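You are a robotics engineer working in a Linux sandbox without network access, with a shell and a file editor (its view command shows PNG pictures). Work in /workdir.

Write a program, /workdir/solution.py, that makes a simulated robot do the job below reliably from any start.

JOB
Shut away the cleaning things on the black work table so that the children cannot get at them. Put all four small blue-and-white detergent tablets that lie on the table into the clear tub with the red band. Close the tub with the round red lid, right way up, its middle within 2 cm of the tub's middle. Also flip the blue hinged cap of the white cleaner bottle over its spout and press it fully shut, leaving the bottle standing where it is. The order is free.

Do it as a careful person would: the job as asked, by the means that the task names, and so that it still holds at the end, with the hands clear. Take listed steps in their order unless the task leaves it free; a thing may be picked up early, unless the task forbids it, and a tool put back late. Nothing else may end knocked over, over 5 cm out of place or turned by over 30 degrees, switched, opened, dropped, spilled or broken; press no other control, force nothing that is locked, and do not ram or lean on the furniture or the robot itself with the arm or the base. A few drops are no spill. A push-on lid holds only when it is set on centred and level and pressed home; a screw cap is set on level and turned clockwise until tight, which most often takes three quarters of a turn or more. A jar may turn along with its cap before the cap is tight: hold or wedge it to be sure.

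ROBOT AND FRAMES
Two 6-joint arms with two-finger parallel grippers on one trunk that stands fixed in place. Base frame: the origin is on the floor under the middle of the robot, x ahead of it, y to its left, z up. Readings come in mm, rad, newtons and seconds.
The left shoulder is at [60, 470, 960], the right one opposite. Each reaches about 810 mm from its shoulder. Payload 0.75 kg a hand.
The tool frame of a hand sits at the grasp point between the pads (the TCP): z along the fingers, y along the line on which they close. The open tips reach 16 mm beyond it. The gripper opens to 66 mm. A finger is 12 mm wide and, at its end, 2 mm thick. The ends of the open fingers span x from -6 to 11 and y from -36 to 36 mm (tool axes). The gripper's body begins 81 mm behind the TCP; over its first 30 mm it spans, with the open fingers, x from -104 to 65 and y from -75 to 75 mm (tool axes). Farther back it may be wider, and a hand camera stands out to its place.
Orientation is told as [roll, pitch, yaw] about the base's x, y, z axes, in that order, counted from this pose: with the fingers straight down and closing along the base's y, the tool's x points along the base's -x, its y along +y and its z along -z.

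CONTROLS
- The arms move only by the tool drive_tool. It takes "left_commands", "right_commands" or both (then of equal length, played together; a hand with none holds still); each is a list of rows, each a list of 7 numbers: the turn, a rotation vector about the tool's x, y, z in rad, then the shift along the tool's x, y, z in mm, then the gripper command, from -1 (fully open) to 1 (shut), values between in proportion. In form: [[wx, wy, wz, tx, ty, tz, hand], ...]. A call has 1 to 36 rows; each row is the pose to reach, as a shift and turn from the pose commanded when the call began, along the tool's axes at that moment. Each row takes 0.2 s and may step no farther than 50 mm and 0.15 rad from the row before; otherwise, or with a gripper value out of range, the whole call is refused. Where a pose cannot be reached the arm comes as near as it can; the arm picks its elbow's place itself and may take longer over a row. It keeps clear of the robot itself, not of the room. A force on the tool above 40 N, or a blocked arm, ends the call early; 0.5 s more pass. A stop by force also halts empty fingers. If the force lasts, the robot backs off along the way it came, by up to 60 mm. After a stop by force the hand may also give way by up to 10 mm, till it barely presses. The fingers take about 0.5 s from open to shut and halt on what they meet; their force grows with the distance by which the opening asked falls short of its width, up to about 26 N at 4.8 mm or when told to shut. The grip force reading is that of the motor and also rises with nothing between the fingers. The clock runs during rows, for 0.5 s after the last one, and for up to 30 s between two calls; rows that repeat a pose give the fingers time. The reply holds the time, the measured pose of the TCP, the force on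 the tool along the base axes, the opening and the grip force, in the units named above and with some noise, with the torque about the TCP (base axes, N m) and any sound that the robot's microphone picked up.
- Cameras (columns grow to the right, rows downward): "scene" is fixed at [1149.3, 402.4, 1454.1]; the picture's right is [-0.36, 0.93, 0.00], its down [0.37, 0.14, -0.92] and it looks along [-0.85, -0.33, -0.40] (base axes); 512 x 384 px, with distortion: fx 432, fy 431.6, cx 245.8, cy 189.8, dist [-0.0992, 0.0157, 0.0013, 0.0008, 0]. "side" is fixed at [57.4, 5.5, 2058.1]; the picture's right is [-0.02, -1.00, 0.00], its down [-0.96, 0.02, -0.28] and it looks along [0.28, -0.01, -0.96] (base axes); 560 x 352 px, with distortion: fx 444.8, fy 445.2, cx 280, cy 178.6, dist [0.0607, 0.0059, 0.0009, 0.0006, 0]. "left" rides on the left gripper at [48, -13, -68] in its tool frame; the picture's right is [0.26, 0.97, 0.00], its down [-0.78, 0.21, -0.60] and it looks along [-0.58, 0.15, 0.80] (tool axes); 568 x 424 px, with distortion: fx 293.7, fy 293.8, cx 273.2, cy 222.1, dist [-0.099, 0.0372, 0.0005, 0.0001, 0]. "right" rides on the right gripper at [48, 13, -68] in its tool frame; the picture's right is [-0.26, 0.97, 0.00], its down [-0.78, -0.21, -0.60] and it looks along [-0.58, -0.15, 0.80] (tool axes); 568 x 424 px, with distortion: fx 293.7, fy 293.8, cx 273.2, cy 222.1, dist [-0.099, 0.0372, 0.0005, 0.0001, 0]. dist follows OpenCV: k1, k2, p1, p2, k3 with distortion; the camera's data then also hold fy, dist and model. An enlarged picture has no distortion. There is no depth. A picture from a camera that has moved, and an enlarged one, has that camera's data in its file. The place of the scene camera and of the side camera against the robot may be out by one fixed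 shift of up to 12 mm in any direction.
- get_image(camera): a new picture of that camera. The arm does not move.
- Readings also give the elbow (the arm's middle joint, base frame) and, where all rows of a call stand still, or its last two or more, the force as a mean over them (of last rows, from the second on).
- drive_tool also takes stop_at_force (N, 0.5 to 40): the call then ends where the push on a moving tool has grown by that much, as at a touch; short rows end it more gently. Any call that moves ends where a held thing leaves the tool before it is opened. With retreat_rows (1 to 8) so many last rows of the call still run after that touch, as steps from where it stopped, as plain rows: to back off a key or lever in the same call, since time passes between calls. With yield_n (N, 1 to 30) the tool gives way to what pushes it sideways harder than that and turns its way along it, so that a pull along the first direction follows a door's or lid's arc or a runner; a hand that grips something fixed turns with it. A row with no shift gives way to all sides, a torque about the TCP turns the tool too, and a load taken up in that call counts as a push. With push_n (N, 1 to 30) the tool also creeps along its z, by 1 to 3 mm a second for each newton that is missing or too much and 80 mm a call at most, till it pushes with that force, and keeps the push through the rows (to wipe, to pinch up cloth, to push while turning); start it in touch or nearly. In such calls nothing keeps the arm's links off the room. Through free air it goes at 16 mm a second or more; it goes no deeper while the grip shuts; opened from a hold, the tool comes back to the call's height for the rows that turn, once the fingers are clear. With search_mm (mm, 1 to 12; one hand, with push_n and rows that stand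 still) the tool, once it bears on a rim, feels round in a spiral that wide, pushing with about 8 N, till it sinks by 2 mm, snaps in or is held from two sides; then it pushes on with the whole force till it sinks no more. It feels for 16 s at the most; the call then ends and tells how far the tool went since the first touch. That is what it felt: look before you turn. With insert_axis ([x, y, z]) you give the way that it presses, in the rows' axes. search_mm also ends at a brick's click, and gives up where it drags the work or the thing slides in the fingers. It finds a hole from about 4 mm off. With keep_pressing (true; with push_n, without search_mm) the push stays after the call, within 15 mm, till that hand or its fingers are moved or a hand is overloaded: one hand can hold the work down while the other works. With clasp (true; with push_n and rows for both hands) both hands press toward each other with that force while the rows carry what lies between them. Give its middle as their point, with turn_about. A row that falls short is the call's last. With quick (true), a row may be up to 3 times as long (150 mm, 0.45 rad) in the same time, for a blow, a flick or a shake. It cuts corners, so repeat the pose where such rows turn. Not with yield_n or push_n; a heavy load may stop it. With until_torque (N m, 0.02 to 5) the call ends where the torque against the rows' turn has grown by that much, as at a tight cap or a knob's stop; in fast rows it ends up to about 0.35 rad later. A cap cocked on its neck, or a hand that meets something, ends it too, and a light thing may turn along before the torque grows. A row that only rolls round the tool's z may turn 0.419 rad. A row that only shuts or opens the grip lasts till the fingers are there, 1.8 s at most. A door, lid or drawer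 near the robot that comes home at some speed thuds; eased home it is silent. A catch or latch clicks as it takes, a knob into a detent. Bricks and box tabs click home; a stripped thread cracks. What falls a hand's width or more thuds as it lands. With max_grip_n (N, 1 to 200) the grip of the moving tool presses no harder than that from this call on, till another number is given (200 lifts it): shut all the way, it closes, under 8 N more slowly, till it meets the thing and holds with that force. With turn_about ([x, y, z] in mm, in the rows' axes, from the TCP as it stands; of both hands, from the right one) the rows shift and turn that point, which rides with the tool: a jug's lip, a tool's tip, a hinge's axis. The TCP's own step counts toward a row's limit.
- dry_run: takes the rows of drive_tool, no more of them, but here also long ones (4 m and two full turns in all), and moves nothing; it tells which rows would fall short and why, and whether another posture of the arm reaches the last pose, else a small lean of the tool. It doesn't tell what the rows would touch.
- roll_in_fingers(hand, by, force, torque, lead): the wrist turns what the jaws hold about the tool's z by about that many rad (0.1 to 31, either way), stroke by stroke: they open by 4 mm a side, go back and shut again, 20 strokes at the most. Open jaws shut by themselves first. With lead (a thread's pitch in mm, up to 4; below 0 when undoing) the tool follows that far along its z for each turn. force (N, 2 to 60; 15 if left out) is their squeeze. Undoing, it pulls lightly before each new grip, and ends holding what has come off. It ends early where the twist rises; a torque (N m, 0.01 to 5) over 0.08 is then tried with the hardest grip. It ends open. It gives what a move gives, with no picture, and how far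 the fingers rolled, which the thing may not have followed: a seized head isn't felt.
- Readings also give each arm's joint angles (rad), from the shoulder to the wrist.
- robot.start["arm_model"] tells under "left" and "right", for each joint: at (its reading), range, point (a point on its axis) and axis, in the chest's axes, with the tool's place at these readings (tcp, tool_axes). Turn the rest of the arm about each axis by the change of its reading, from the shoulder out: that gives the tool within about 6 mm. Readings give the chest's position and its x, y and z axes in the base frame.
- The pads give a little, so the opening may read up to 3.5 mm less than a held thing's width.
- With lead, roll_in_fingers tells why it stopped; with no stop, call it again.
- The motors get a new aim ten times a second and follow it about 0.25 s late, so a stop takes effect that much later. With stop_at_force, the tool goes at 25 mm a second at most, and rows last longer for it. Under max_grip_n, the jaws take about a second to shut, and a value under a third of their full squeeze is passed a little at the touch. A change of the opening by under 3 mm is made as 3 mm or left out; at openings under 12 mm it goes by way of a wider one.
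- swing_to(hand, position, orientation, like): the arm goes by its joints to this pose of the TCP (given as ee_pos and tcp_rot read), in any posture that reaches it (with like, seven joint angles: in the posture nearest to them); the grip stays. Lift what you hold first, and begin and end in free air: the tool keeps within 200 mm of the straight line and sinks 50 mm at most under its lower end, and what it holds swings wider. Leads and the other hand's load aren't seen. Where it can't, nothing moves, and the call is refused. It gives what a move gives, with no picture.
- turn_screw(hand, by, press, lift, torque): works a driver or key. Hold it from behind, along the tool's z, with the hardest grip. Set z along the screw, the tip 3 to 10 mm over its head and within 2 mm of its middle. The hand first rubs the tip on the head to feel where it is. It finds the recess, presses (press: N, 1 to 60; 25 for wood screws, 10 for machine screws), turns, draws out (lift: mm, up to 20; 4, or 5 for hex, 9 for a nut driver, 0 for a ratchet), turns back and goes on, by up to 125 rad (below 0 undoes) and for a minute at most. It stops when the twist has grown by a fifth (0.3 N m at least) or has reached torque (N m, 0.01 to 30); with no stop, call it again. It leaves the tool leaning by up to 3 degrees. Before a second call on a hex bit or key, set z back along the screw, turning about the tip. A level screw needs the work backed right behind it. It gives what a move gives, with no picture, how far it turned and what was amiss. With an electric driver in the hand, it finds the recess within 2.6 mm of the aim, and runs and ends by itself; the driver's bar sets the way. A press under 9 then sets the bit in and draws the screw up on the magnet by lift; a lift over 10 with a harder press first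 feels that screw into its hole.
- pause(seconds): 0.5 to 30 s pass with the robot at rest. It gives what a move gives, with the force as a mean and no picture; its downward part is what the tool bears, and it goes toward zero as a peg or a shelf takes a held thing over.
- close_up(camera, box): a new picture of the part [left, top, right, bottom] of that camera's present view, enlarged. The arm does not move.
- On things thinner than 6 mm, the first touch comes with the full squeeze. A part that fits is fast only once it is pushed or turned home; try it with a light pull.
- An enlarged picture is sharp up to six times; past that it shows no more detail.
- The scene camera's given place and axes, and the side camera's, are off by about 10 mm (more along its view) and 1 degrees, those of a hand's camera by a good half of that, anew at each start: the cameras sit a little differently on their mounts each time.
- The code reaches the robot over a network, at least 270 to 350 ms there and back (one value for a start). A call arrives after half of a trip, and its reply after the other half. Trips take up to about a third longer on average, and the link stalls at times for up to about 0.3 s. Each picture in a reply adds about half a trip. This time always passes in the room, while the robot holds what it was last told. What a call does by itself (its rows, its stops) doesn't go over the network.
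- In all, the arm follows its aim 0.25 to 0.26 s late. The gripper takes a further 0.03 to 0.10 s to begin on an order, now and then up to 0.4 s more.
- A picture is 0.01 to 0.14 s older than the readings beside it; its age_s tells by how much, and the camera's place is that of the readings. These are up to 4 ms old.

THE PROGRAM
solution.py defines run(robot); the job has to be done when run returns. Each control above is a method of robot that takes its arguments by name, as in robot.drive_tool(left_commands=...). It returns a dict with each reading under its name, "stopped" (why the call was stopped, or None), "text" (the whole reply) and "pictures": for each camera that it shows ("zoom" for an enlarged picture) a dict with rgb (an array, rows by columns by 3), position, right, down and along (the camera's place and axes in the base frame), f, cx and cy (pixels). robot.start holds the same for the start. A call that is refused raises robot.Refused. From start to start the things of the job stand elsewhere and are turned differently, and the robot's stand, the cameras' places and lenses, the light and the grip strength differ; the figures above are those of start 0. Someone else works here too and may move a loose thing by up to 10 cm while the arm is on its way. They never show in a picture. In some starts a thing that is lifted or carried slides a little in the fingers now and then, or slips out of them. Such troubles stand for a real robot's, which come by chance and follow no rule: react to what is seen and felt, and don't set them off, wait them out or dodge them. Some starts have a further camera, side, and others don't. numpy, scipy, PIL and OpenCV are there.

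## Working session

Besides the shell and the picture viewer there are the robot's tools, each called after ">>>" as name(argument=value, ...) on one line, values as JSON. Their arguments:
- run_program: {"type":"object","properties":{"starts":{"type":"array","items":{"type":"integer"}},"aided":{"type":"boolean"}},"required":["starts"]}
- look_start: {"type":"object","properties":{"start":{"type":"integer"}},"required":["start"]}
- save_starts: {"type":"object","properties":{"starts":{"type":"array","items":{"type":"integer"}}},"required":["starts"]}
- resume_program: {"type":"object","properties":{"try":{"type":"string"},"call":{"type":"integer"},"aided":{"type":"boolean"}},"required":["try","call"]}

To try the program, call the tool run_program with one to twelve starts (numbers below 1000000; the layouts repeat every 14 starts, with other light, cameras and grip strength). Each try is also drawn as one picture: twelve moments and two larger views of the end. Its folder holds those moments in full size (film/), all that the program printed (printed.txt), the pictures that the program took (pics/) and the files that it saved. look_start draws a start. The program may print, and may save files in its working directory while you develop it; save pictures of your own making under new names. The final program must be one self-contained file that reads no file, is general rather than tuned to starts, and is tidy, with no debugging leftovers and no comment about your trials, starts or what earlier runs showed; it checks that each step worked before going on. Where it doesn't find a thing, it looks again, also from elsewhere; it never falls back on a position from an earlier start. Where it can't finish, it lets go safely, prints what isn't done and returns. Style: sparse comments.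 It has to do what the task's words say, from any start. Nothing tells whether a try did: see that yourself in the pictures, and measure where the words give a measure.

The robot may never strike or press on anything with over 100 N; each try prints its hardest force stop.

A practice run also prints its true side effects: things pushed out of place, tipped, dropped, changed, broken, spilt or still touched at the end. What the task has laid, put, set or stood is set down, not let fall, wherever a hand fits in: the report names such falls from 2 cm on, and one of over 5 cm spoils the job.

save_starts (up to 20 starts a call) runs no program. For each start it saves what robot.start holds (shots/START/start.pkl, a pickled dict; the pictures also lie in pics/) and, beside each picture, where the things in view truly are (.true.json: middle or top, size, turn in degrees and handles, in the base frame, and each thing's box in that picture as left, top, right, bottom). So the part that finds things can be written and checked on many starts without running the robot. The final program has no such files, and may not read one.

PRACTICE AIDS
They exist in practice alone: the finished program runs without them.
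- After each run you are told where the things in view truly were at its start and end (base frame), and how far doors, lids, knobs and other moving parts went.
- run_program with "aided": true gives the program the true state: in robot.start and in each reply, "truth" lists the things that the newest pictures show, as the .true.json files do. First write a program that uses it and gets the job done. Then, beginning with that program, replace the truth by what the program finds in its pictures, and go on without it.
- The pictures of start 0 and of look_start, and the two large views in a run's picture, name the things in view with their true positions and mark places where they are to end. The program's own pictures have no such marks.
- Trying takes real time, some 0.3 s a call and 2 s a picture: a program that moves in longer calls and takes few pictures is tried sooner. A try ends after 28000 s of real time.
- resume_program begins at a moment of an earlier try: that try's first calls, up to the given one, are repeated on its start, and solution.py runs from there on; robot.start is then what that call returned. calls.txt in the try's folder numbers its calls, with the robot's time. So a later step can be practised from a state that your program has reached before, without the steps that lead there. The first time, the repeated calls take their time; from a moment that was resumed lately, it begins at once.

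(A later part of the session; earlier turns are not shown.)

```bash
cd /workdir && wc -l src/*.py && cat src/a_core.py src/b_calib.py
```

```text
  304 src/a_core.py
  199 src/b_calib.py
  280 src/c_find.py
  258 src/d_plan.py
  123 src/e_cap.py
  193 src/f_tablets.py
  145 src/g_lid.py
   25 src/h_job.py
 1527 total
"""Put the detergent tablets into the tub, lid the tub and snap the cleaner's cap shut.

Lengths are in mm and angles in rad, in the base frame. The arms first calibrate
themselves from their hand cameras; all later steps are planned on what those see.
"""
import itertools
import re
from collections import namedtuple

import cv2
import numpy as np
from scipy import linalg, ndimage, optimize, sparse
from scipy.sparse import csgraph
from scipy.spatial import ConvexHull
from scipy.spatial.transform import Rotation

DEG = np.pi / 180
UP = np.array([0.0, 0.0, 1.0])

UPPER_ARM, FOREARM, HAND = np.array([59.55, 0.0, 300.0]), 300.0, 199.8
TIP = np.array([2.5, 0.0, 16.0])
FULL_OPEN = 66.0
# Corners of one finger in tool axes, with y counted from its pad.
FINGER = np.array([(x, y, z) for z, xs, ys in ((16, (-4, 9), (0, 2)), (-35, (-22, 25), (4, 23)),
                                                (-58, (-27, 30), (6, 27))) for x in xs for y in ys], float)
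EMPTY = np.zeros((0, 3))
PARKED = np.array([0.0, -0.337, 1.583, 0.0, 1.901, 0.0])


class Failure(Exception):
    """A step could not be done."""


# ---------------------------------------------------------------- geometry

def rot_y(a):
    c, s = np.cos(a), np.sin(a)
    return np.array([[c, 0, s], [0, 1, 0], [-s, 0, c]])


def rot_z(a):
    c, s = np.cos(a), np.sin(a)
    return np.array([[c, -s, 0], [s, c, 0], [0, 0, 1]])


def rot_exp(w):
    return Rotation.from_rotvec(w).as_matrix()


def rot_log(rot):
    return Rotation.from_matrix(rot).as_rotvec()


def heading(a):
    """Level unit vector(s) at the given azimuth."""
    return np.stack([np.cos(a), np.sin(a), np.zeros_like(a)], -1)


def azimuth(v):
    return np.arctan2(v[1], v[0])


def flat_dist(a, b):
    return np.hypot(a[..., 0] - b[..., 0], a[..., 1] - b[..., 1])


def hand_rot(az, tilt, roll):
    """Tool axes with the fingers raised by tilt from straight down toward az."""
    return rot_z(az) @ rot_y(np.pi - tilt) @ rot_z(roll)


def tool_axes(angles):
    return Rotation.from_euler("xyz", angles).as_matrix() * [-1, 1, -1]


def sum_by(index, values, count):
    total = np.zeros((count, *values.shape[1:]))
    np.add.at(total, index, values)
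    return total


def camera_axes(picture):
    u, _, vt = np.linalg.svd(np.column_stack([picture[k] for k in ("right", "down", "along")]))
    return u @ vt


# ---------------------------------------------------------------- arms

class Arm:
    """One arm. Joint vectors are as the motors read them; poses are the true ones."""

    # joint offsets (6), base shift (3), base tilt (3), camera shift (3), camera turn (3)
    ERROR_SIZE = np.repeat([1.0 * DEG, 3 * DEG, 2.0, 0.4 * DEG, 6.0, 0.5 * DEG], 3)

    def __init__(self, robot, side):
        self.robot, self.side = robot, side
        start = robot.start
        model = start["arm_model"][side]
        self.sign = np.sign(model["axis"][0][2])
        self.shoulder = np.add(start["chest position"], model["point"][1])
        self.limits = np.delete(model["range"], 2, axis=0).T
        self.set_errors(np.zeros(18))
        self.read(start)
        self.command, self.aim = self.q.copy(), self.q.copy()
        self.drift, self.lead = np.zeros(6), np.zeros(6)
        self.grip, self.held, self.load, self.other, self.clicks = FULL_OPEN, None, EMPTY, None, 0
        tcp, axes = self.nominal(self.q)
        picture = start["pictures"][side]
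        self.mount = axes.T @ (picture["position"] - tcp), axes.T @ camera_axes(picture)

    def set_errors(self, errors):
        self.errors = errors
        self.base_rot = rot_exp(errors[9:12])
        self.mount_rot = rot_exp(errors[15:18])

    def read(self, reply):
        self.q = np.delete(reply[self.side + "_joint angles"], 2)
        self.q = self.match(np.array(reply[self.side + "_ee_pos"]), tool_axes(reply[self.side + "_tcp_rot"]))
        self.opening = reply[self.side + "_opening"]
        self.force = np.array(reply[self.side + "_ft_force"])
        if self.opening < 6:
            self.held, self.load = None, EMPTY

    def chain(self, q):
        """Elbow, wrist and TCP from the shoulder, and the tool axes."""
        upper = rot_z(self.sign * q[0]) @ rot_y(q[1])
        fore = upper @ rot_y(q[2])
        axes = fore @ rot_z(self.sign * q[3]) @ rot_y(q[4]) @ rot_z(self.sign * q[5])
        elbow = upper @ UPPER_ARM
        wrist = elbow + FOREARM * fore[:, 2]
        return np.array([elbow, wrist, wrist + HAND * axes[:, 2]]), axes

    def nominal(self, q):
        points, axes = self.chain(q)
        return points[2] + self.shoulder, axes

    def match(self, tcp, axes):
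        """The joints close to the last reading that give this nominal pose."""
        def gap(q):
            at, frame = self.nominal(q)
            return np.r_[at - tcp, 300 * rot_log(frame @ axes.T)]

        q = self.q.copy()
        slope = np.array([gap(q + 1e-4 * unit) - gap(q) for unit in np.eye(6)]).T * 1e4
        for _ in range(3):
            q -= np.linalg.solve(slope.T @ slope + 100 * np.eye(6), slope.T @ gap(q))
        return q

    def skeleton(self, q):
        points, axes = self.chain(q + self.errors[:6])
        return points @ self.base_rot.T + self.shoulder + self.errors[6:9], self.base_rot @ axes

    def pose(self, q=None):
        points, axes = self.skeleton(self.q if q is None else q)
        return points[2], axes

    def tip(self, q=None):
        tcp, axes = self.pose(q)
        return tcp + axes @ TIP

    def camera(self, q):
        tcp, axes = self.pose(q)
        return tcp + axes @ (self.mount[0] + self.errors[12:15]), axes @ self.mount_rot @ self.mount[1]

    def invert(self, tcp, axes, bend, slack=0.0):
        """Joints for a pose given from the shoulder; bend is the sign of the wrist's pitch."""
        wrist = tcp - HAND * axes[:, 2]
        upper, reach = np.linalg.norm(UPPER_ARM), np.linalg.norm(wrist)
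        if not 100 < reach < upper + FOREARM - slack:
            return None
        waist = azimuth(wrist)
        lean = np.arccos(wrist[2] / reach) - np.arccos(
            (upper ** 2 + reach ** 2 - FOREARM ** 2) / (2 * upper * reach))
        fold = np.arccos((reach ** 2 - upper ** 2 - FOREARM ** 2) / (2 * upper * FOREARM))
        crook = np.arctan2(UPPER_ARM[0], UPPER_ARM[2])
        m = (rot_z(waist) @ rot_y(lean + fold)).T @ axes
        return np.array([self.sign * waist, lean - crook, fold + crook,
                         self.sign * np.arctan2(bend * m[1, 2], bend * m[0, 2]),
                         bend * np.arccos(np.clip(m[2, 2], -1, 1)),
                         self.sign * np.arctan2(bend * m[2, 1], -bend * m[2, 0])])

    def solve(self, tip, axes, bend=1, slack=1.0):
        """Joints that bring the point between the fingertips to tip, or None."""
        tcp = tip - axes @ TIP - self.shoulder - self.errors[6:9]
        q = self.invert(self.base_rot.T @ tcp, self.base_rot.T @ axes, bend, 8 * slack)
        if q is None:
            return None
        q -= self.errors[:6]
        margin = 0.08 * slack
        return q if np.all((q > self.limits[0] + margin) & (q < self.limits[1] - margin)) else None

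    def trace(self, start, poses, step=8.0, slack=0.6):
        """Joint targets from the joints start on straight lines through the poses, or None."""
        if start is None:
            return None
        path = [start]
        for tip, axes in poses:
            origin, frame = self.tip(path[-1]), self.pose(path[-1])[1]
            turn = rot_log(axes @ frame.T)
            count = int(max(np.linalg.norm(tip - origin), 120 * np.linalg.norm(turn)) / step) + 1
            for share in np.arange(1, count + 1) / count:
                q = self.solve(origin + share * (tip - origin), rot_exp(share * turn) @ frame, np.sign(start[4]), slack)
                if q is None or np.abs(q - path[-1]).max() > 0.05 + step / 40:
                    return None
                path.append(q)
        return path

    def between(self, a, b, step):
        """Joint vectors from a (left out) to b, close enough together to be rows."""
        poses = [self.nominal(a + (b - a) * t) for t in np.linspace(0, 1, 9)]
        pace = max(max(np.linalg.norm(v[0] - u[0]) / step, np.linalg.norm(rot_log(u[1].T @ v[1])) / 0.13)
                   for u, v in zip(poses, poses[1:]))
        count = max(1, int(np.ceil(8 * pace)))
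        return [a + (b - a) * k / count for k in range(1, count + 1)]

    def send(self, commands, rest=0, step=45.0, retries=3, **options):
        """Play joint commands as rows of drive_tool; returns whether all were run.

        The joints' friction alone can trip the force limit, so such a stop is followed by slow retries.
        """
        stops = [self.command, *np.clip(commands, self.limits[0] + 0.01, self.limits[1] - 0.01)]
        commands = [q for a, b in zip(stops, stops[1:]) for q in self.between(a, b, step)] + stops[-1:] * rest
        for first in range(0, len(commands), 36):
            origin, frame = self.nominal(self.command)
            rows = []
            for q in commands[first:first + 36]:
                tcp, axes = self.nominal(q)
                row = [*rot_log(frame.T @ axes), *frame.T @ (tcp - origin), 1 - 2 * self.grip / FULL_OPEN]
                rows.append([float(v) for v in row])
            reply = self.reply = self.robot.drive_tool(**{self.side + "_commands": rows}, **options)
            self.read(reply)
            self.other.read(reply)
            self.clicks += "click" in reply["text"]
            if reply["stopped"] or "out of reach" in reply["text"]:
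                self.command = self.q.copy()
                tripped = re.search(r"stopped in row (\d+).*force on the tool passed", reply["text"])
                if tripped and retries:
                    return self.send(commands[first + int(tripped[1]) - 1:], 0, 10.0, retries - 1, **options)
                self.aim, self.drift, self.lead = self.q.copy(), np.zeros(6), np.zeros(6)
                return False
            self.command = q
        return True

    def softness(self, q):
        """How far friction lets each joint trail its motor, and how far it sags."""
        lever = np.linalg.norm([0, 0.6, 0.4] @ self.chain(q)[0][:, :2]) / 460
        return (np.array([0.1, max(lever, 0.5), 0.42, 0.14, 0.18, 0.15]) * DEG,
                np.array([0.15, lever, -0.1, -0.4, 0.2, 0.15]) * DEG + self.drift)

    def follow(self, path, free=True, **options):
        """Run through joint targets, leading each motor by its play.

        A free move, which touches nothing, also corrects the estimate of the sag.
        """
        commands = []
        for before, q in zip([self.q if free else self.aim, *path], path):
            play, sag = self.softness(q)
            self.lead = np.clip(self.lead + 4 * (q - before), -play, play)
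            commands.append(q - sag + self.lead)
        if not self.send(commands, **options):
            return False
        self.aim = path[-1]
        if free:
            error = self.q - self.aim
            self.lead = np.where(np.abs(self.lead) < play, np.clip(self.lead - error, -play, play), self.lead)
            self.drift = np.clip(self.drift + 0.5 * (self.q - self.command + self.lead - sag), -2 * DEG, 2 * DEG)
        return True

    def miss(self):
        return self.tip() - self.tip(self.aim)

    def settle(self, tolerance=2.0):
        for _ in range(5):
            if np.linalg.norm(self.miss()) < tolerance or not self.follow([self.aim]):
                break

    def glide(self, tip, axes=None, step=8.0, **options):
        """Move the fingertips along a straight line."""
        path = self.trace(self.aim, [(tip, self.pose(self.aim)[1] if axes is None else axes)], step, 0.2)
        if path is None:
            raise Failure("the %s arm cannot reach that far" % self.side)
        return self.follow(path[1:], **options)

    def approach(self, path, last=3):
        """Run through a path that touches nothing, and end on its last target."""
        if not (self.follow(path[1:-last]) and self.follow(path[-last:])):
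            raise Failure("the %s hand met something" % self.side)

    def back_out(self, path):
        """Retrace a path to its start from wherever the arm is on it."""
        nearest = np.abs(np.subtract(path, self.q)).max(1).argmin()
        return self.follow(path[nearest::-1], free=False)

    def set_grip(self, width, **options):
        if width != self.grip:
            self.grip = width
            self.send([self.command], rest=2, **options)

    def release(self, width):
        self.held, self.load = None, EMPTY
        self.set_grip(width)

    def look(self):
        return View(self, self.robot.get_image(camera=self.side)["pictures"][self.side])


# ---------------------------------------------------------------- pictures

class View:
    """A picture of a hand camera, placed through the calibration of its arm."""

    def __init__(self, arm, picture):
        self.arm, self.rgb, self.opening, self.maps = arm, picture["rgb"], arm.opening, None
        self.focal = np.array([picture["f"], picture.get("fy", picture["f"])])
        self.middle = np.array([picture["cx"], picture["cy"]])
        self.dist = np.array(picture.get("dist", np.zeros(5)), float)
        self.q = arm.q.copy()
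        self.place()

    def place(self):
        self.eye, self.axes = self.arm.camera(self.q)

    def normalise(self, pixels):
        matrix = np.array([[self.focal[0], 0, self.middle[0]], [0, self.focal[1], self.middle[1]], [0, 0, 1]])
        return cv2.undistortPoints(np.float64(pixels).reshape(-1, 1, 2), matrix, self.dist).reshape(-1, 2)

    def project(self, points):
        """Pixels of the points; far outside the picture for those behind the camera."""
        local = (points - self.eye) @ self.axes
        depth = np.maximum(local[..., 2], 1e-3)
        x, y = np.clip(local[..., 0] / depth, -3, 3), np.clip(local[..., 1] / depth, -3, 3)
        k1, k2, p1, p2 = self.dist[:4]
        r2 = np.minimum(x * x + y * y, 2.5)
        gain = 1 + r2 * (k1 + k2 * r2)
        u = x * gain + 2 * p1 * x * y + p2 * (r2 + 2 * x * x)
        v = y * gain + 2 * p2 * x * y + p1 * (r2 + 2 * y * y)
        return np.stack([u, v], -1) * self.focal + self.middle

    def prepare(self):
        """Colour maps of the picture, blanked where the hand's own fingers show."""
        height, width = self.rgb.shape[:2]
        grid = np.stack(np.meshgrid(np.arange(1.5, width, 4), np.arange(1.5, height, 4)), -1)
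        tcp, axes = self.arm.pose(self.q)
        eye = (self.eye - tcp) @ axes
        rays = np.c_[self.normalise(grid), np.ones(grid.size // 2)] @ self.axes.T @ axes
        hidden = np.zeros(len(rays), bool)
        for flip in (-1, 1):
            faces = ConvexHull((FINGER + [0, self.opening / 2, 0]) * [1, flip, 1]).equations
            rate = rays @ faces[:, :3].T
            reach = (2 - faces[:, 3] - faces[:, :3] @ eye) / rate
            hidden |= np.where(rate < 0, reach, 0).max(1) < np.where(rate > 0, reach, np.inf).min(1)
        hidden = cv2.resize(np.uint8(hidden).reshape(grid.shape[:2]), (width, height)) > 0
        rgb = cv2.GaussianBlur(np.float32(self.rgb) / 255, (0, 0), 0.7)
        plain = (np.ptp(rgb, axis=2) < 0.25 * rgb.max(2)) & (rgb.max(2) < 0.9) & (rgb.min(2) > 0.1)
        cast = np.median(rgb[plain] / rgb[plain].mean(1, keepdims=True), axis=0) if plain.any() else 1
        red, green, blue = np.moveaxis(rgb / cast, 2, 0)
        blueness = (blue - np.maximum(red, green)) / (blue + 0.15)
        self.maps = {"white": blue, "red": (red - np.maximum(green, blue)) / (red + 0.15), "warm": -blueness,
                     "blue": np.maximum(blueness, 0), "cool": (blue - red) / (blue + 0.15)}
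        for image in self.maps.values():
            image[hidden] = np.nan

    def at(self, colour, pixels):
        """The colour map at the pixels; NaN where it shows nothing."""
        if self.maps is None:
            self.prepare()
        return ndimage.map_coordinates(self.maps[colour], [pixels[..., 1], pixels[..., 0]], order=1, cval=np.nan)


# ---------------------------------------------------------------- calibration

SURVEY = np.array([
    (-0.24, -0.10, 1.19, 1.04, 1.93, 1.04), (0.19, 0.21, 0.66, 0.71, 1.90, 2.34),
    (-0.06, 0.04, 0.87, 0.38, 1.67, 2.87), (0.47, 0.38, 0.65, 0.88, 1.59, 2.36),
    (1.00, 0.14, 0.75, 0.12, 1.75, 2.42), (0.74, -0.19, 1.24, 0.17, 1.18, 2.00),
    (1.33, -0.40, 1.57, -1.20, 1.58, -1.53), (1.33, 0.10, 1.10, -1.19, 1.84, -2.51),
    (1.19, 0.37, 0.66, -0.85, 1.94, -2.33), (0.20, -0.26, 1.03, -0.14, 1.96, -1.67)])


def find_tracks(views):
    """Features seen in three or more views: (track, view, normalised place) of each sighting."""
    sift = cv2.SIFT_create(1500, contrastThreshold=0.015)
    places, marks = [], []
    for view in views:
        gray = np.uint8(255 * (cv2.cvtColor(view.rgb, cv2.COLOR_RGB2GRAY) / 255) ** 0.6)
        keys, mark = sift.detectAndCompute(gray, None)
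        places.append(view.normalise([key.pt for key in keys]))
        marks.append(np.sqrt(mark / mark.sum(1, keepdims=True)))
    first = np.cumsum([0] + [len(p) for p in places])
    links = []
    for i, j in itertools.combinations(range(len(views)), 2):
        gap = 2 - 2 * marks[i] @ marks[j].T
        best, second = np.partition(gap, 1, axis=1)[:, :2].T
        a = np.flatnonzero(best < 0.56 * second)
        b = gap[a].argmin(1)
        moved = np.linalg.norm(places[i][a] - places[j][b], axis=1) > 0.01
        a, b = a[moved], b[moved]
        if len(a) < 25:
            continue
        _, fits = cv2.findEssentialMat(places[i][a], places[j][b], np.eye(3), cv2.USAC_MAGSAC, 0.999, 0.0035)
        if fits is not None and np.count_nonzero(fits) >= 20:
            links.append(np.c_[first[i] + a, first[j] + b][fits.ravel() > 0])
    if not links:
        raise Failure("the hand cameras show too little to calibrate on")
    seen = np.c_[np.repeat(np.arange(len(views)), np.diff(first)), np.vstack(places)]
    seen, same = np.unique(seen, axis=0, return_inverse=True)
    links = same.ravel()[np.vstack(links)]
    graph = sparse.coo_matrix((np.ones(len(links)), links.T), (len(seen), len(seen)))
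    track = csgraph.connected_components(graph, directed=False)[1]
    length = np.bincount(track)
    distinct = np.bincount(np.unique(np.c_[track, seen[:, 0]], axis=0)[:, 0].astype(int))
    keep = ((length >= 3) & (length == distinct))[track]
    return np.unique(track[keep], return_inverse=True)[1], seen[keep, 0].astype(int), seen[keep, 1:]


def camera_slopes(arm, views):
    """How the turn and place of each view's camera change with the errors of its arm."""
    errors, slopes = arm.errors, []
    for change in np.diag(0.01 * arm.ERROR_SIZE):
        arm.set_errors(errors + change)
        moved = [arm.camera(view.q) for view in views]
        slopes.append([np.r_[rot_log(axes @ view.axes.T), eye - view.eye] * (view.arm is arm) * 100
                       for view, (eye, axes) in zip(views, moved)])
    arm.set_errors(errors)
    return np.reshape(slopes, (18, -1)).T


def calibrate(arms, views):
    """Bundle adjustment of the arms' errors. Returns the well-fixed feature points."""
    track, seen_by, place = find_tracks(views)
    count, size = track.max() + 1, 6 * len(views)
    anchor = np.unique(track, return_index=True)[1]
    anchor_eye = np.array([view.eye for view in views])[seen_by[anchor]]
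    anchor_axes = np.array([view.axes for view in views])[seen_by[anchor]]
    # A point is a direction from its first view and a nearness, 1 at 400 mm.
    points = np.c_[place[anchor], np.ones(count)]
    play = np.tile(np.repeat([0.05 * DEG, 0.3], 3), len(views))
    state = np.zeros(36 + size)
    rows, columns = np.broadcast_arrays(6 * seen_by[:, None, None] + np.arange(6)[:, None],
                                        3 * track[:, None, None] + np.arange(3))
    for step in range(36):
        if step % 6 == 0:
            slopes = np.hstack([camera_slopes(arm, views) for arm in arms] + [np.diag(play)])
        slack = (state[36:] * play).reshape(-1, 6)
        axes = (rot_exp(slack[:, :3]) @ [view.axes for view in views])[seen_by]
        eyes = (slack[:, 3:] + [view.eye for view in views])[seen_by]
        rays = np.einsum("nij,nj->ni", anchor_axes, np.c_[points[:, :2], np.ones(count)])
        base = (anchor_eye[track] - eyes) / 400
        ray = rays[track] + points[track, 2:] * base
        local = np.einsum("nji,nj->ni", axes, ray)
        depth = np.maximum(local[:, 2:], 0.05)
        miss = local[:, :2] / depth - place
        by_ray = (axes[:, :, :2] - axes[:, :, 2:] * (local[:, :2] / depth)[:, None]).transpose(0, 2, 1)
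        by_ray /= depth[:, None]
        by_view = np.dstack([np.cross(by_ray, ray[:, None]), -by_ray * points[track, 2, None, None] / 400])
        by_point = by_ray @ np.dstack([anchor_axes[track, :, :2], base])
        weight = 1 / (max(0.0017, 0.1 * 0.75 ** step) ** 2 + (miss ** 2).sum(1))[:, None, None]
        view_t, point_t = weight * by_view.transpose(0, 2, 1), weight * by_point.transpose(0, 2, 1)
        spread = np.linalg.inv(sum_by(track, point_t @ by_point, count) + 3 * np.eye(3))
        point_pull = sum_by(track, point_t @ miss[..., None], count)
        cross = view_t @ by_point
        coupled, reduced = (sparse.csr_matrix((m.ravel(), (rows.ravel(), columns.ravel())), (size, 3 * count))
                            for m in (cross, cross @ spread[track]))
        stiffness = linalg.block_diag(*sum_by(seen_by, view_t @ by_view, len(views))) - reduced @ coupled.T
        pull = sum_by(seen_by, view_t @ miss[..., None], len(views)).ravel() - reduced @ point_pull.ravel()
        change = -np.linalg.solve(slopes.T @ np.asarray(stiffness) @ slopes + np.eye(len(state)),
                                  slopes.T @ pull + state)
        state += change
        points -= (spread @ (point_pull + (coupled.T @ (slopes @ change)).reshape(-1, 3, 1)))[..., 0]
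        for arm, errors in zip(arms, state[:36].reshape(2, 18)):
            arm.set_errors(errors * arm.ERROR_SIZE)
        for view in views:
            view.place()
    miss = np.linalg.norm(miss, axis=1)
    if np.median(miss) > 0.003:
        raise Failure("the pictures of the hand cameras do not agree")
    nearness = np.maximum(points[:, 2], 1e-3)
    sure = (sum_by(track, miss > 0.004, count) == 0) & (400 * np.sqrt(spread[:, 2, 2]) < 3 * nearness ** 2)
    return (anchor_eye + 400 * rays / nearness[:, None])[sure]


def level_table(arms, views, points):
    """Turn the arms' frames so that the table top is level; returns its height and the points."""
    eye = min(view.eye[2] for view in views)
    points = points[(points[:, 0] > 200) & (points[:, 0] < 750) & (points[:, 2] < eye - 100)]
    heights = np.arange(500.0, eye, 2)
    height = heights[(np.abs(points[:, 2] - heights[:, None]) < 4).sum(1).argmax()]
    middle = np.r_[np.median(points[:, :2], axis=0), 0]
    terms, plane = points - middle, np.array([0, 0, height])
    terms[:, 2] = 1
    for band in (6, 4, 3, 2, 1.5, 1.2, 1, 1):
        near = np.abs(terms @ plane - points[:, 2]) < band
        plane = np.linalg.lstsq(terms[near], points[near, 2], rcond=None)[0]
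    middle[2] = plane[2]
    turn = rot_exp([-plane[1], plane[0], 0])
    for arm in arms:
        errors = arm.errors.copy()
        errors[6:9] = turn @ (arm.shoulder + errors[6:9] - middle) + middle - arm.shoulder
        errors[9:12] = rot_log(turn @ arm.base_rot)
        arm.set_errors(errors)
    for view in views:
        view.place()
    return plane[2], (points - middle) @ turn.T + middle
```

```bash
cd /workdir && cat src/c_find.py
```

```text
# ---------------------------------------------------------------- finding things

TABLET = np.array([34.0, 23.0, 16.0])
TUB_RIM, TUB_FOOT, TUB_HEIGHT, TUB_BAND, TUB_FLOOR = 68.0, 59.5, 75.0, 56.0, 4.0
LID_RADIUS, LID_FLANGE = 83.0, (5.0, 16.0)
CAP_RADIUS, CAP_HEIGHT, CAP_SKIRT, FLAP_DEPTH, FLAP_DOWN = 20.0, 205.0, 14.0, 9.0, 45 * DEG
MAP_STEP = 2.0

Tablet = namedtuple("Tablet", "foot yaw size quality")
Cap = namedtuple("Cap", "top yaw swing")


def ring(middle, radius, rise=0.0, count=48):
    return middle + radius * heading(np.arange(count) * 2 * np.pi / count) + rise * UP


def tablet_solid(foot, yaw, size):
    """The well-lit part of a tablet: all but its lowest 4 mm."""
    corners = np.array(list(itertools.product((-0.5, 0.5), repeat=3))) * (size - [0.5, 0.5, 4])
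    return corners @ rot_z(yaw).T + foot + (size[2] / 2 + 2) * UP


def tub_solid(foot):
    return np.vstack([ring(foot, TUB_FOOT, 1), ring(foot, TUB_RIM, TUB_HEIGHT)])


def lid_solid(foot):
    return np.vstack([ring(foot, LID_RADIUS, rise) for rise in LID_FLANGE])


def hinge(cap):
    return cap.top + CAP_RADIUS * heading(cap.yaw) + 2 * UP


def flap_frame(cap, swing):
    """The middle of the flap's outer face and the flap's axes."""
    axes = rot_z(cap.yaw) @ rot_y(swing)
    return hinge(cap) + axes @ [-CAP_RADIUS, 0, FLAP_DEPTH - 1.7], axes


def cap_solid(cap):
    face, axes = flap_frame(cap, cap.swing)
    return (np.vstack([ring(cap.top, CAP_RADIUS, rise) for rise in (0, -CAP_SKIRT)]),
            face + np.vstack([ring(0, CAP_RADIUS, rise) for rise in (0, -FLAP_DEPTH)]) @ axes.T)


def outline_edges(view, solids, colour, span):
    """Distances in mm from the outline of solids[0] to the picture's edges, and their slopes."""
    depth = (solids[0].mean(0) - view.eye) @ view.axes[:, 2]
    scale = view.focal[0] / max(depth, 30)
    pixels = view.project(solids)
    hull = cv2.convexHull(np.float32(pixels[0]), returnPoints=False)[:, 0]
    corners = pixels[:, hull]
    sides = np.roll(corners, -1, axis=1) - corners
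    length = np.linalg.norm(sides[0], axis=1) + 1e-9
    along = np.interp(np.arange(0.5, 60) / 60 * length.sum(), np.r_[0, np.cumsum(length)], np.arange(len(hull) + 1))
    side = along.astype(int)
    spots = corners[:, side] + (along - side)[:, None] * sides[:, side]
    outward = (sides[0] / length[:, None])[side, ::-1] * [1, -1]
    reach = max(2.0, span * scale)
    steps = np.arange(-reach - 1, reach + 1.01, 0.5)
    profile = view.at(colour, spots[0][:, None] + steps[:, None] * outward[:, None])
    drop = profile[:, :-4] - profile[:, 4:]
    shown = np.isfinite(drop).all(1) & (depth > 30)
    drop, steps = drop[shown], steps[2:-2]
    peak = drop.max(1, keepdims=True, initial=0)
    nearby = np.abs(steps - steps[(drop * (1 - 0.4 * np.abs(steps) / reach)).argmax(1), None]) <= 1
    weight = np.maximum(drop - 0.5 * peak, 1e-6) * nearby
    offset = np.where(peak[:, 0] > 0.08, (weight * steps).sum(1) / weight.sum(1), np.nan)
    slope = ((spots[1:] - spots[0]) * outward).sum(2).T[shown]
    return offset / scale, slope / scale, np.full(len(offset), max(0.5, 0.7 / scale))


def fit_outline(views, solid, guess, colour, spans=(6, 4, 3, 2, 2), freedom=20.0):
    """Fit the convex part(s) solid(*state) to the pictures.

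    Returns the state, the share of the visible outline that lies on an edge, and
    how many whole outlines were visible.
    """
    state = np.array(guess, float)
    for span in spans:
        shapes = [solid(*trial) for trial in state + np.vstack([np.zeros(len(state)), 0.01 * np.eye(len(state))])]
        parts = zip(*shapes) if isinstance(shapes[0], tuple) else [shapes]
        found = [outline_edges(view, np.array(part), colour, span) for part in parts for view in views]
        offset, slope, noise = (np.concatenate(column) for column in zip(*found))
        edge = np.isfinite(offset)
        if edge.sum() < 12:
            return state, 0.0, len(offset) / 60
        miss, slope, change = offset[edge], 100 * slope[edge], np.zeros(len(state))
        for tolerance in np.geomspace(span, 0.5, 5):
            weight = 1 / (tolerance ** 2 + noise[edge] ** 2 + (miss - slope @ change) ** 2)
            hold = np.broadcast_to(10 / np.square(freedom), state.shape)
            change = np.linalg.solve(slope.T * weight @ slope + np.diag(hold),
                                     slope.T * weight @ miss + hold * (guess - state))
        state += change
    return state, np.sum(np.abs(miss - slope @ change) < 2 * noise[edge]) / len(offset), len(offset) / 60


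def quantile(layers, share):
    """A quantile across the layers, leaving out what they don't show."""
    stack = np.sort(layers, axis=0)
    rank = (share * (np.isfinite(stack).sum(0) - 1)).astype(int)
    return np.take_along_axis(stack, rank[None], 0)[0]


def colour_at(views, colour, points, share=0.5):
    return quantile([view.at(colour, view.project(points)) for view in views], share)


def level_grid(area, height, step=MAP_STEP):
    xs, ys = (np.arange(low, high, step) for low, high in zip(*area))
    return np.stack(np.meshgrid(xs, ys, height, indexing="ij"), -1)[:, :, 0]


def area_round(spot, radius):
    return spot[:2] - radius, spot[:2] + radius


def ring_mean(image, inner, outer):
    """Mean of a map between two radii round each cell; NaN where too little is seen."""
    half = np.arange(-int(outer / MAP_STEP), int(outer / MAP_STEP) + 1) * MAP_STEP
    radius = np.hypot(*np.meshgrid(half, half))
    kernel = np.float32((radius >= inner) & (radius <= outer))
    total, seen = (cv2.filter2D(np.float32(layer), -1, kernel / kernel.sum(), borderType=cv2.BORDER_CONSTANT)
                   for layer in (np.nan_to_num(image), np.isfinite(image)))
    return np.where(seen > 0.35, total / np.maximum(seen, 0.01), np.nan)


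def peaks(grid, score, least, apart, count):
    score = np.nan_to_num(score)
    top = (score == ndimage.maximum_filter(score, 2 * int(apart / MAP_STEP) + 1)) & (score > least)
    return grid[top][np.argsort(-score[top])[:count]]


def fit_tablet(views, foot, yaw):
    """A tablet close to this place, flat or on its side; its quality is the outline's support."""
    fits = [(*fit_outline(views, lambda x, y, arc: tablet_solid(np.array([x, y, foot[2]]), arc / 20, size),
                          (*foot[:2], 20 * yaw), "white", (5, 3, 2)), size) for size in (TABLET, TABLET[[0, 2, 1]])]
    (x, y, arc), support, seen, size = max(fits, key=lambda fit: fit[1])
    return Tablet(np.array([x, y, foot[2]]), arc / 20, size, support * (seen > 0.6))


def find_tablets(views, area, level):
    """The tablets that lie at this level, the surest first."""
    grid = level_grid(area, level + 12)
    white = colour_at(views, "white", grid, 0.3)
    rim = np.array([(12, 7, 0), (12, -7, 0), (-12, 7, 0), (-12, -7, 0), (14, 0, 0), (-14, 0, 0)])
    yaws = np.arange(0, np.pi, 10 * DEG)
    turned = np.array([np.vstack([rim, rim[:4] * [0.4, 2.1, 1]]) @ rot_z(yaw).T for yaw in yaws])
    tablets = []
    for spot in peaks(grid, ring_mean(white, 0, 10) - ring_mean(white, 22, 28), 0.15, 16, 16):
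        probe = np.nan_to_num(colour_at(views, "white", spot + turned, 0.3))
        yaw = yaws[(probe[:, :6].mean(1) - probe[:, 6:].mean(1)).argmax()]
        foot, yaw, size, support = fit_tablet(views, np.r_[spot[:2], level], yaw)
        border = np.clip(ring(0, 30), -size / 2, size / 2)
        top, around = (foot + size[2] * UP + offsets @ rot_z(yaw).T
                       for offsets in (0.6 * border, border + ring(0, 9, -size[2] / 2)))
        bright = np.nan_to_num(colour_at(views, "white", top)).mean()
        tint = np.nan_to_num(colour_at(views, "red", top)).mean()
        bare = (colour_at(views, "white", around, 0.3) < 0.75 * bright) & (colour_at(views, "red", around) < 0.15)
        DEBUG.append((foot, support, tint, bare.mean(), size))
        quality = support + bare.mean()
        if quality > 1.45 and tint < 0.06 and all(flat_dist(foot, t.foot) > 14 for t in tablets):
            tablets.append(Tablet(foot, yaw, size, quality))
    return sorted(tablets, key=lambda tablet: -tablet.quality)


def find_packed(views, tub, known):
    """The tablets on the floor of the tub, apart from the known ones."""
    floor = tub[2] + TUB_FLOOR
    grid = level_grid(area_round(tub, TUB_FOOT), floor + TABLET[2] / 2)
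    cool = np.where(flat_dist(grid, tub) < TUB_FOOT - 5, colour_at(views, "cool", grid, 0), np.nan)
    if np.isnan(cool).all():
        return []
    marked = ndimage.binary_closing(cool > np.nanpercentile(cool, 30) + 0.08)
    for tablet in known:
        marked &= tablet_block(tablet).beside(grid) > 4 + 0.4 * (tablet.foot[2] - floor)
    labels, count = ndimage.label(ndimage.binary_opening(marked, iterations=2))
    blobs = [grid[labels == label + 1, :2] for label in range(count)]
    return [Tablet(np.r_[cells.mean(0), floor], azimuth(np.linalg.eigh(np.cov(cells.T))[1][:, 1]), TABLET, 1.0)
            for cells in blobs if len(cells) * MAP_STEP ** 2 > 0.5 * TABLET[0] * TABLET[1]]


def fit_standing(views, solid, colour, spots, least):
    """The foot of the round thing that fits best close to one of the spots, or None."""
    best = None
    for spot in spots:
        place, support, seen = fit_outline(views, lambda x, y: solid(np.array([x, y, spot[2]])), spot[:2], colour,
                                           (12, 7, 4, 2))
        DEBUG.append((place, support, seen))
        if support > least and seen > 0.25:
            least, best = support, np.r_[place, spot[2]]
    return best


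def find_tub(views, area, level):
    """The middle of the tub's foot, or None."""
    grid = level_grid(area, level, 2 * MAP_STEP)
    bands = []
    for view in views:
        facing = np.arctan2(*(view.eye - grid)[..., 1::-1].transpose(2, 0, 1))
        wall = grid + (TUB_RIM - 3) * heading(facing + np.linspace(-1, 1, 5)[:, None, None])
        band, below, within = (view.at("red", view.project(points)) for points in (
            wall + TUB_BAND * UP, 0.9 * wall + 0.1 * grid, 0.2 * wall + 0.8 * grid + TUB_HEIGHT * UP))
        bright = view.at("white", view.project(grid + 40 * UP))
        bands.append(np.minimum((band - np.abs(below) - np.abs(within)).mean(0), bright))
    return fit_standing(views, tub_solid, "white", peaks(grid, quantile(bands, 0.7), 0.05, 8, 4), 0.5)


def find_lid(views, area, level):
    """The middle of the underside of the lid if it lies at this level, or None."""
    grid = level_grid(area, level + 14)
    red = colour_at(views, "red", grid)
    spots = peaks(grid, ring_mean(red, 55, 80) - ring_mean(red, 87, 100), 0.15, 40, 4)
    return fit_standing(views, lid_solid, "red", spots - 14 * UP, 0.6)


def find_bottle(views, area, level):
    """A first estimate of the cleaner's cap, taken to be open; or None."""
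    grid = level_grid(area, level + CAP_HEIGHT - 10)
    blue = colour_at(views, "blue", grid, 0.4)
    yaws = np.arange(0, 2 * np.pi, 5 * DEG)
    best, cap = 0.2, None
    for spot in peaks(grid, ring_mean(blue, 0, 18) - ring_mean(blue, 24, 34), 0.12, 16, 5):
        foot = np.r_[spot[:2], level]
        body = np.nan_to_num(colour_at(views, "white", ring(foot, 14, 8), 0.3)).mean()
        flaps = np.array([ring(spot + 38 * heading(yaw), 12, 20, 12) for yaw in yaws])
        flap = np.nan_to_num(colour_at(views, "blue", flaps, 0.4)).mean(1)
        DEBUG.append((spot, body, flap.max()))
        if body + flap.max() > best:
            best = body + flap.max()
            cap = Cap(foot + CAP_HEIGHT * UP, azimuth(np.maximum(flap - 0.6 * flap.max(), 0) @ heading(yaws)), 150 * DEG)
    return cap


def fit_cap(views, guess):
    """The cap and its flap close to the guess, or None."""
    best, cap = 0.55, None
    for first in (150, 110, 70, 35, 8):
        def solid(x, y, z, yaw, swing):
            parts = cap_solid(Cap(np.array([x, y, z]), yaw / 40, swing / 40))
            return parts if first > 20 else np.vstack(parts)

        state, support, seen = fit_outline(views, solid, (*guess.top, 40 * guess.yaw, 40 * first * DEG), "blue",
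                                           (9, 6, 4, 3, 2, 2), np.array([20, 20, 3, 10 if first > 45 else 0.3, 40]))
        DEBUG.append((state, support, seen))
        if support > best and seen > 0.6:
            best, cap = support, Cap(state[:3], state[3] / 40, state[4] / 40)
    return cap


def find_clutter(views, area, level):
    """What else stands on the table: the top and the map of each layer of its visual hull."""
    layers, solid = [], True
    for height, top in ((8, 32), (60, 90)):
        grid = level_grid(area, level + height, 2 * MAP_STEP)
        seen = [view.project(grid) for view in views]
        showy = [np.maximum(view.at("white", at) - 0.55, view.at("warm", at) - 0.2) for view, at in zip(views, seen)]
        solid = solid & ndimage.binary_opening((quantile(showy, 0.15) > 0) & (np.isfinite(showy).sum(0) > 2))
        layers.append((level + top, grid, solid))
    return layers


def find_edge(views, points, level):
    """The table's near edge: a point on it and its level normal, pointing onto the table."""
    on_top = points[np.abs(points[:, 2] - level) < 1.5]
    nearest = np.percentile(on_top[:, 0], 2)
    grid = level_grid(((nearest - 120, -250), (nearest + 25, 450)), level, 1.0)[:, ::5]
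    shades = np.array([view.at("white", view.project(grid)) for view in views])
    step = np.abs(np.log((shades[:, 4:] + 0.1) / (shades[:, :-4] + 0.1)))
    step, grid = np.minimum(np.nan_to_num(quantile(step, 0.5)), 0.3), grid[2:-2]
    rows, columns = np.indices(step.shape)
    slants = np.tan(np.arange(-6, 6.01, 0.1) * DEG)
    middle = grid[0, :, 1].mean()
    score = np.array([ndimage.map_coordinates(step, [rows + slant * (grid[..., 1] - middle), columns], order=1).mean(1)
                      for slant in slants])
    best, row = np.unravel_index(score.argmax(), score.shape)
    DEBUG.append((nearest, score[best]))
    return np.array([grid[row, 0, 0], middle, level]), heading(-np.arctan(slants[best]))
DEBUG = []
```

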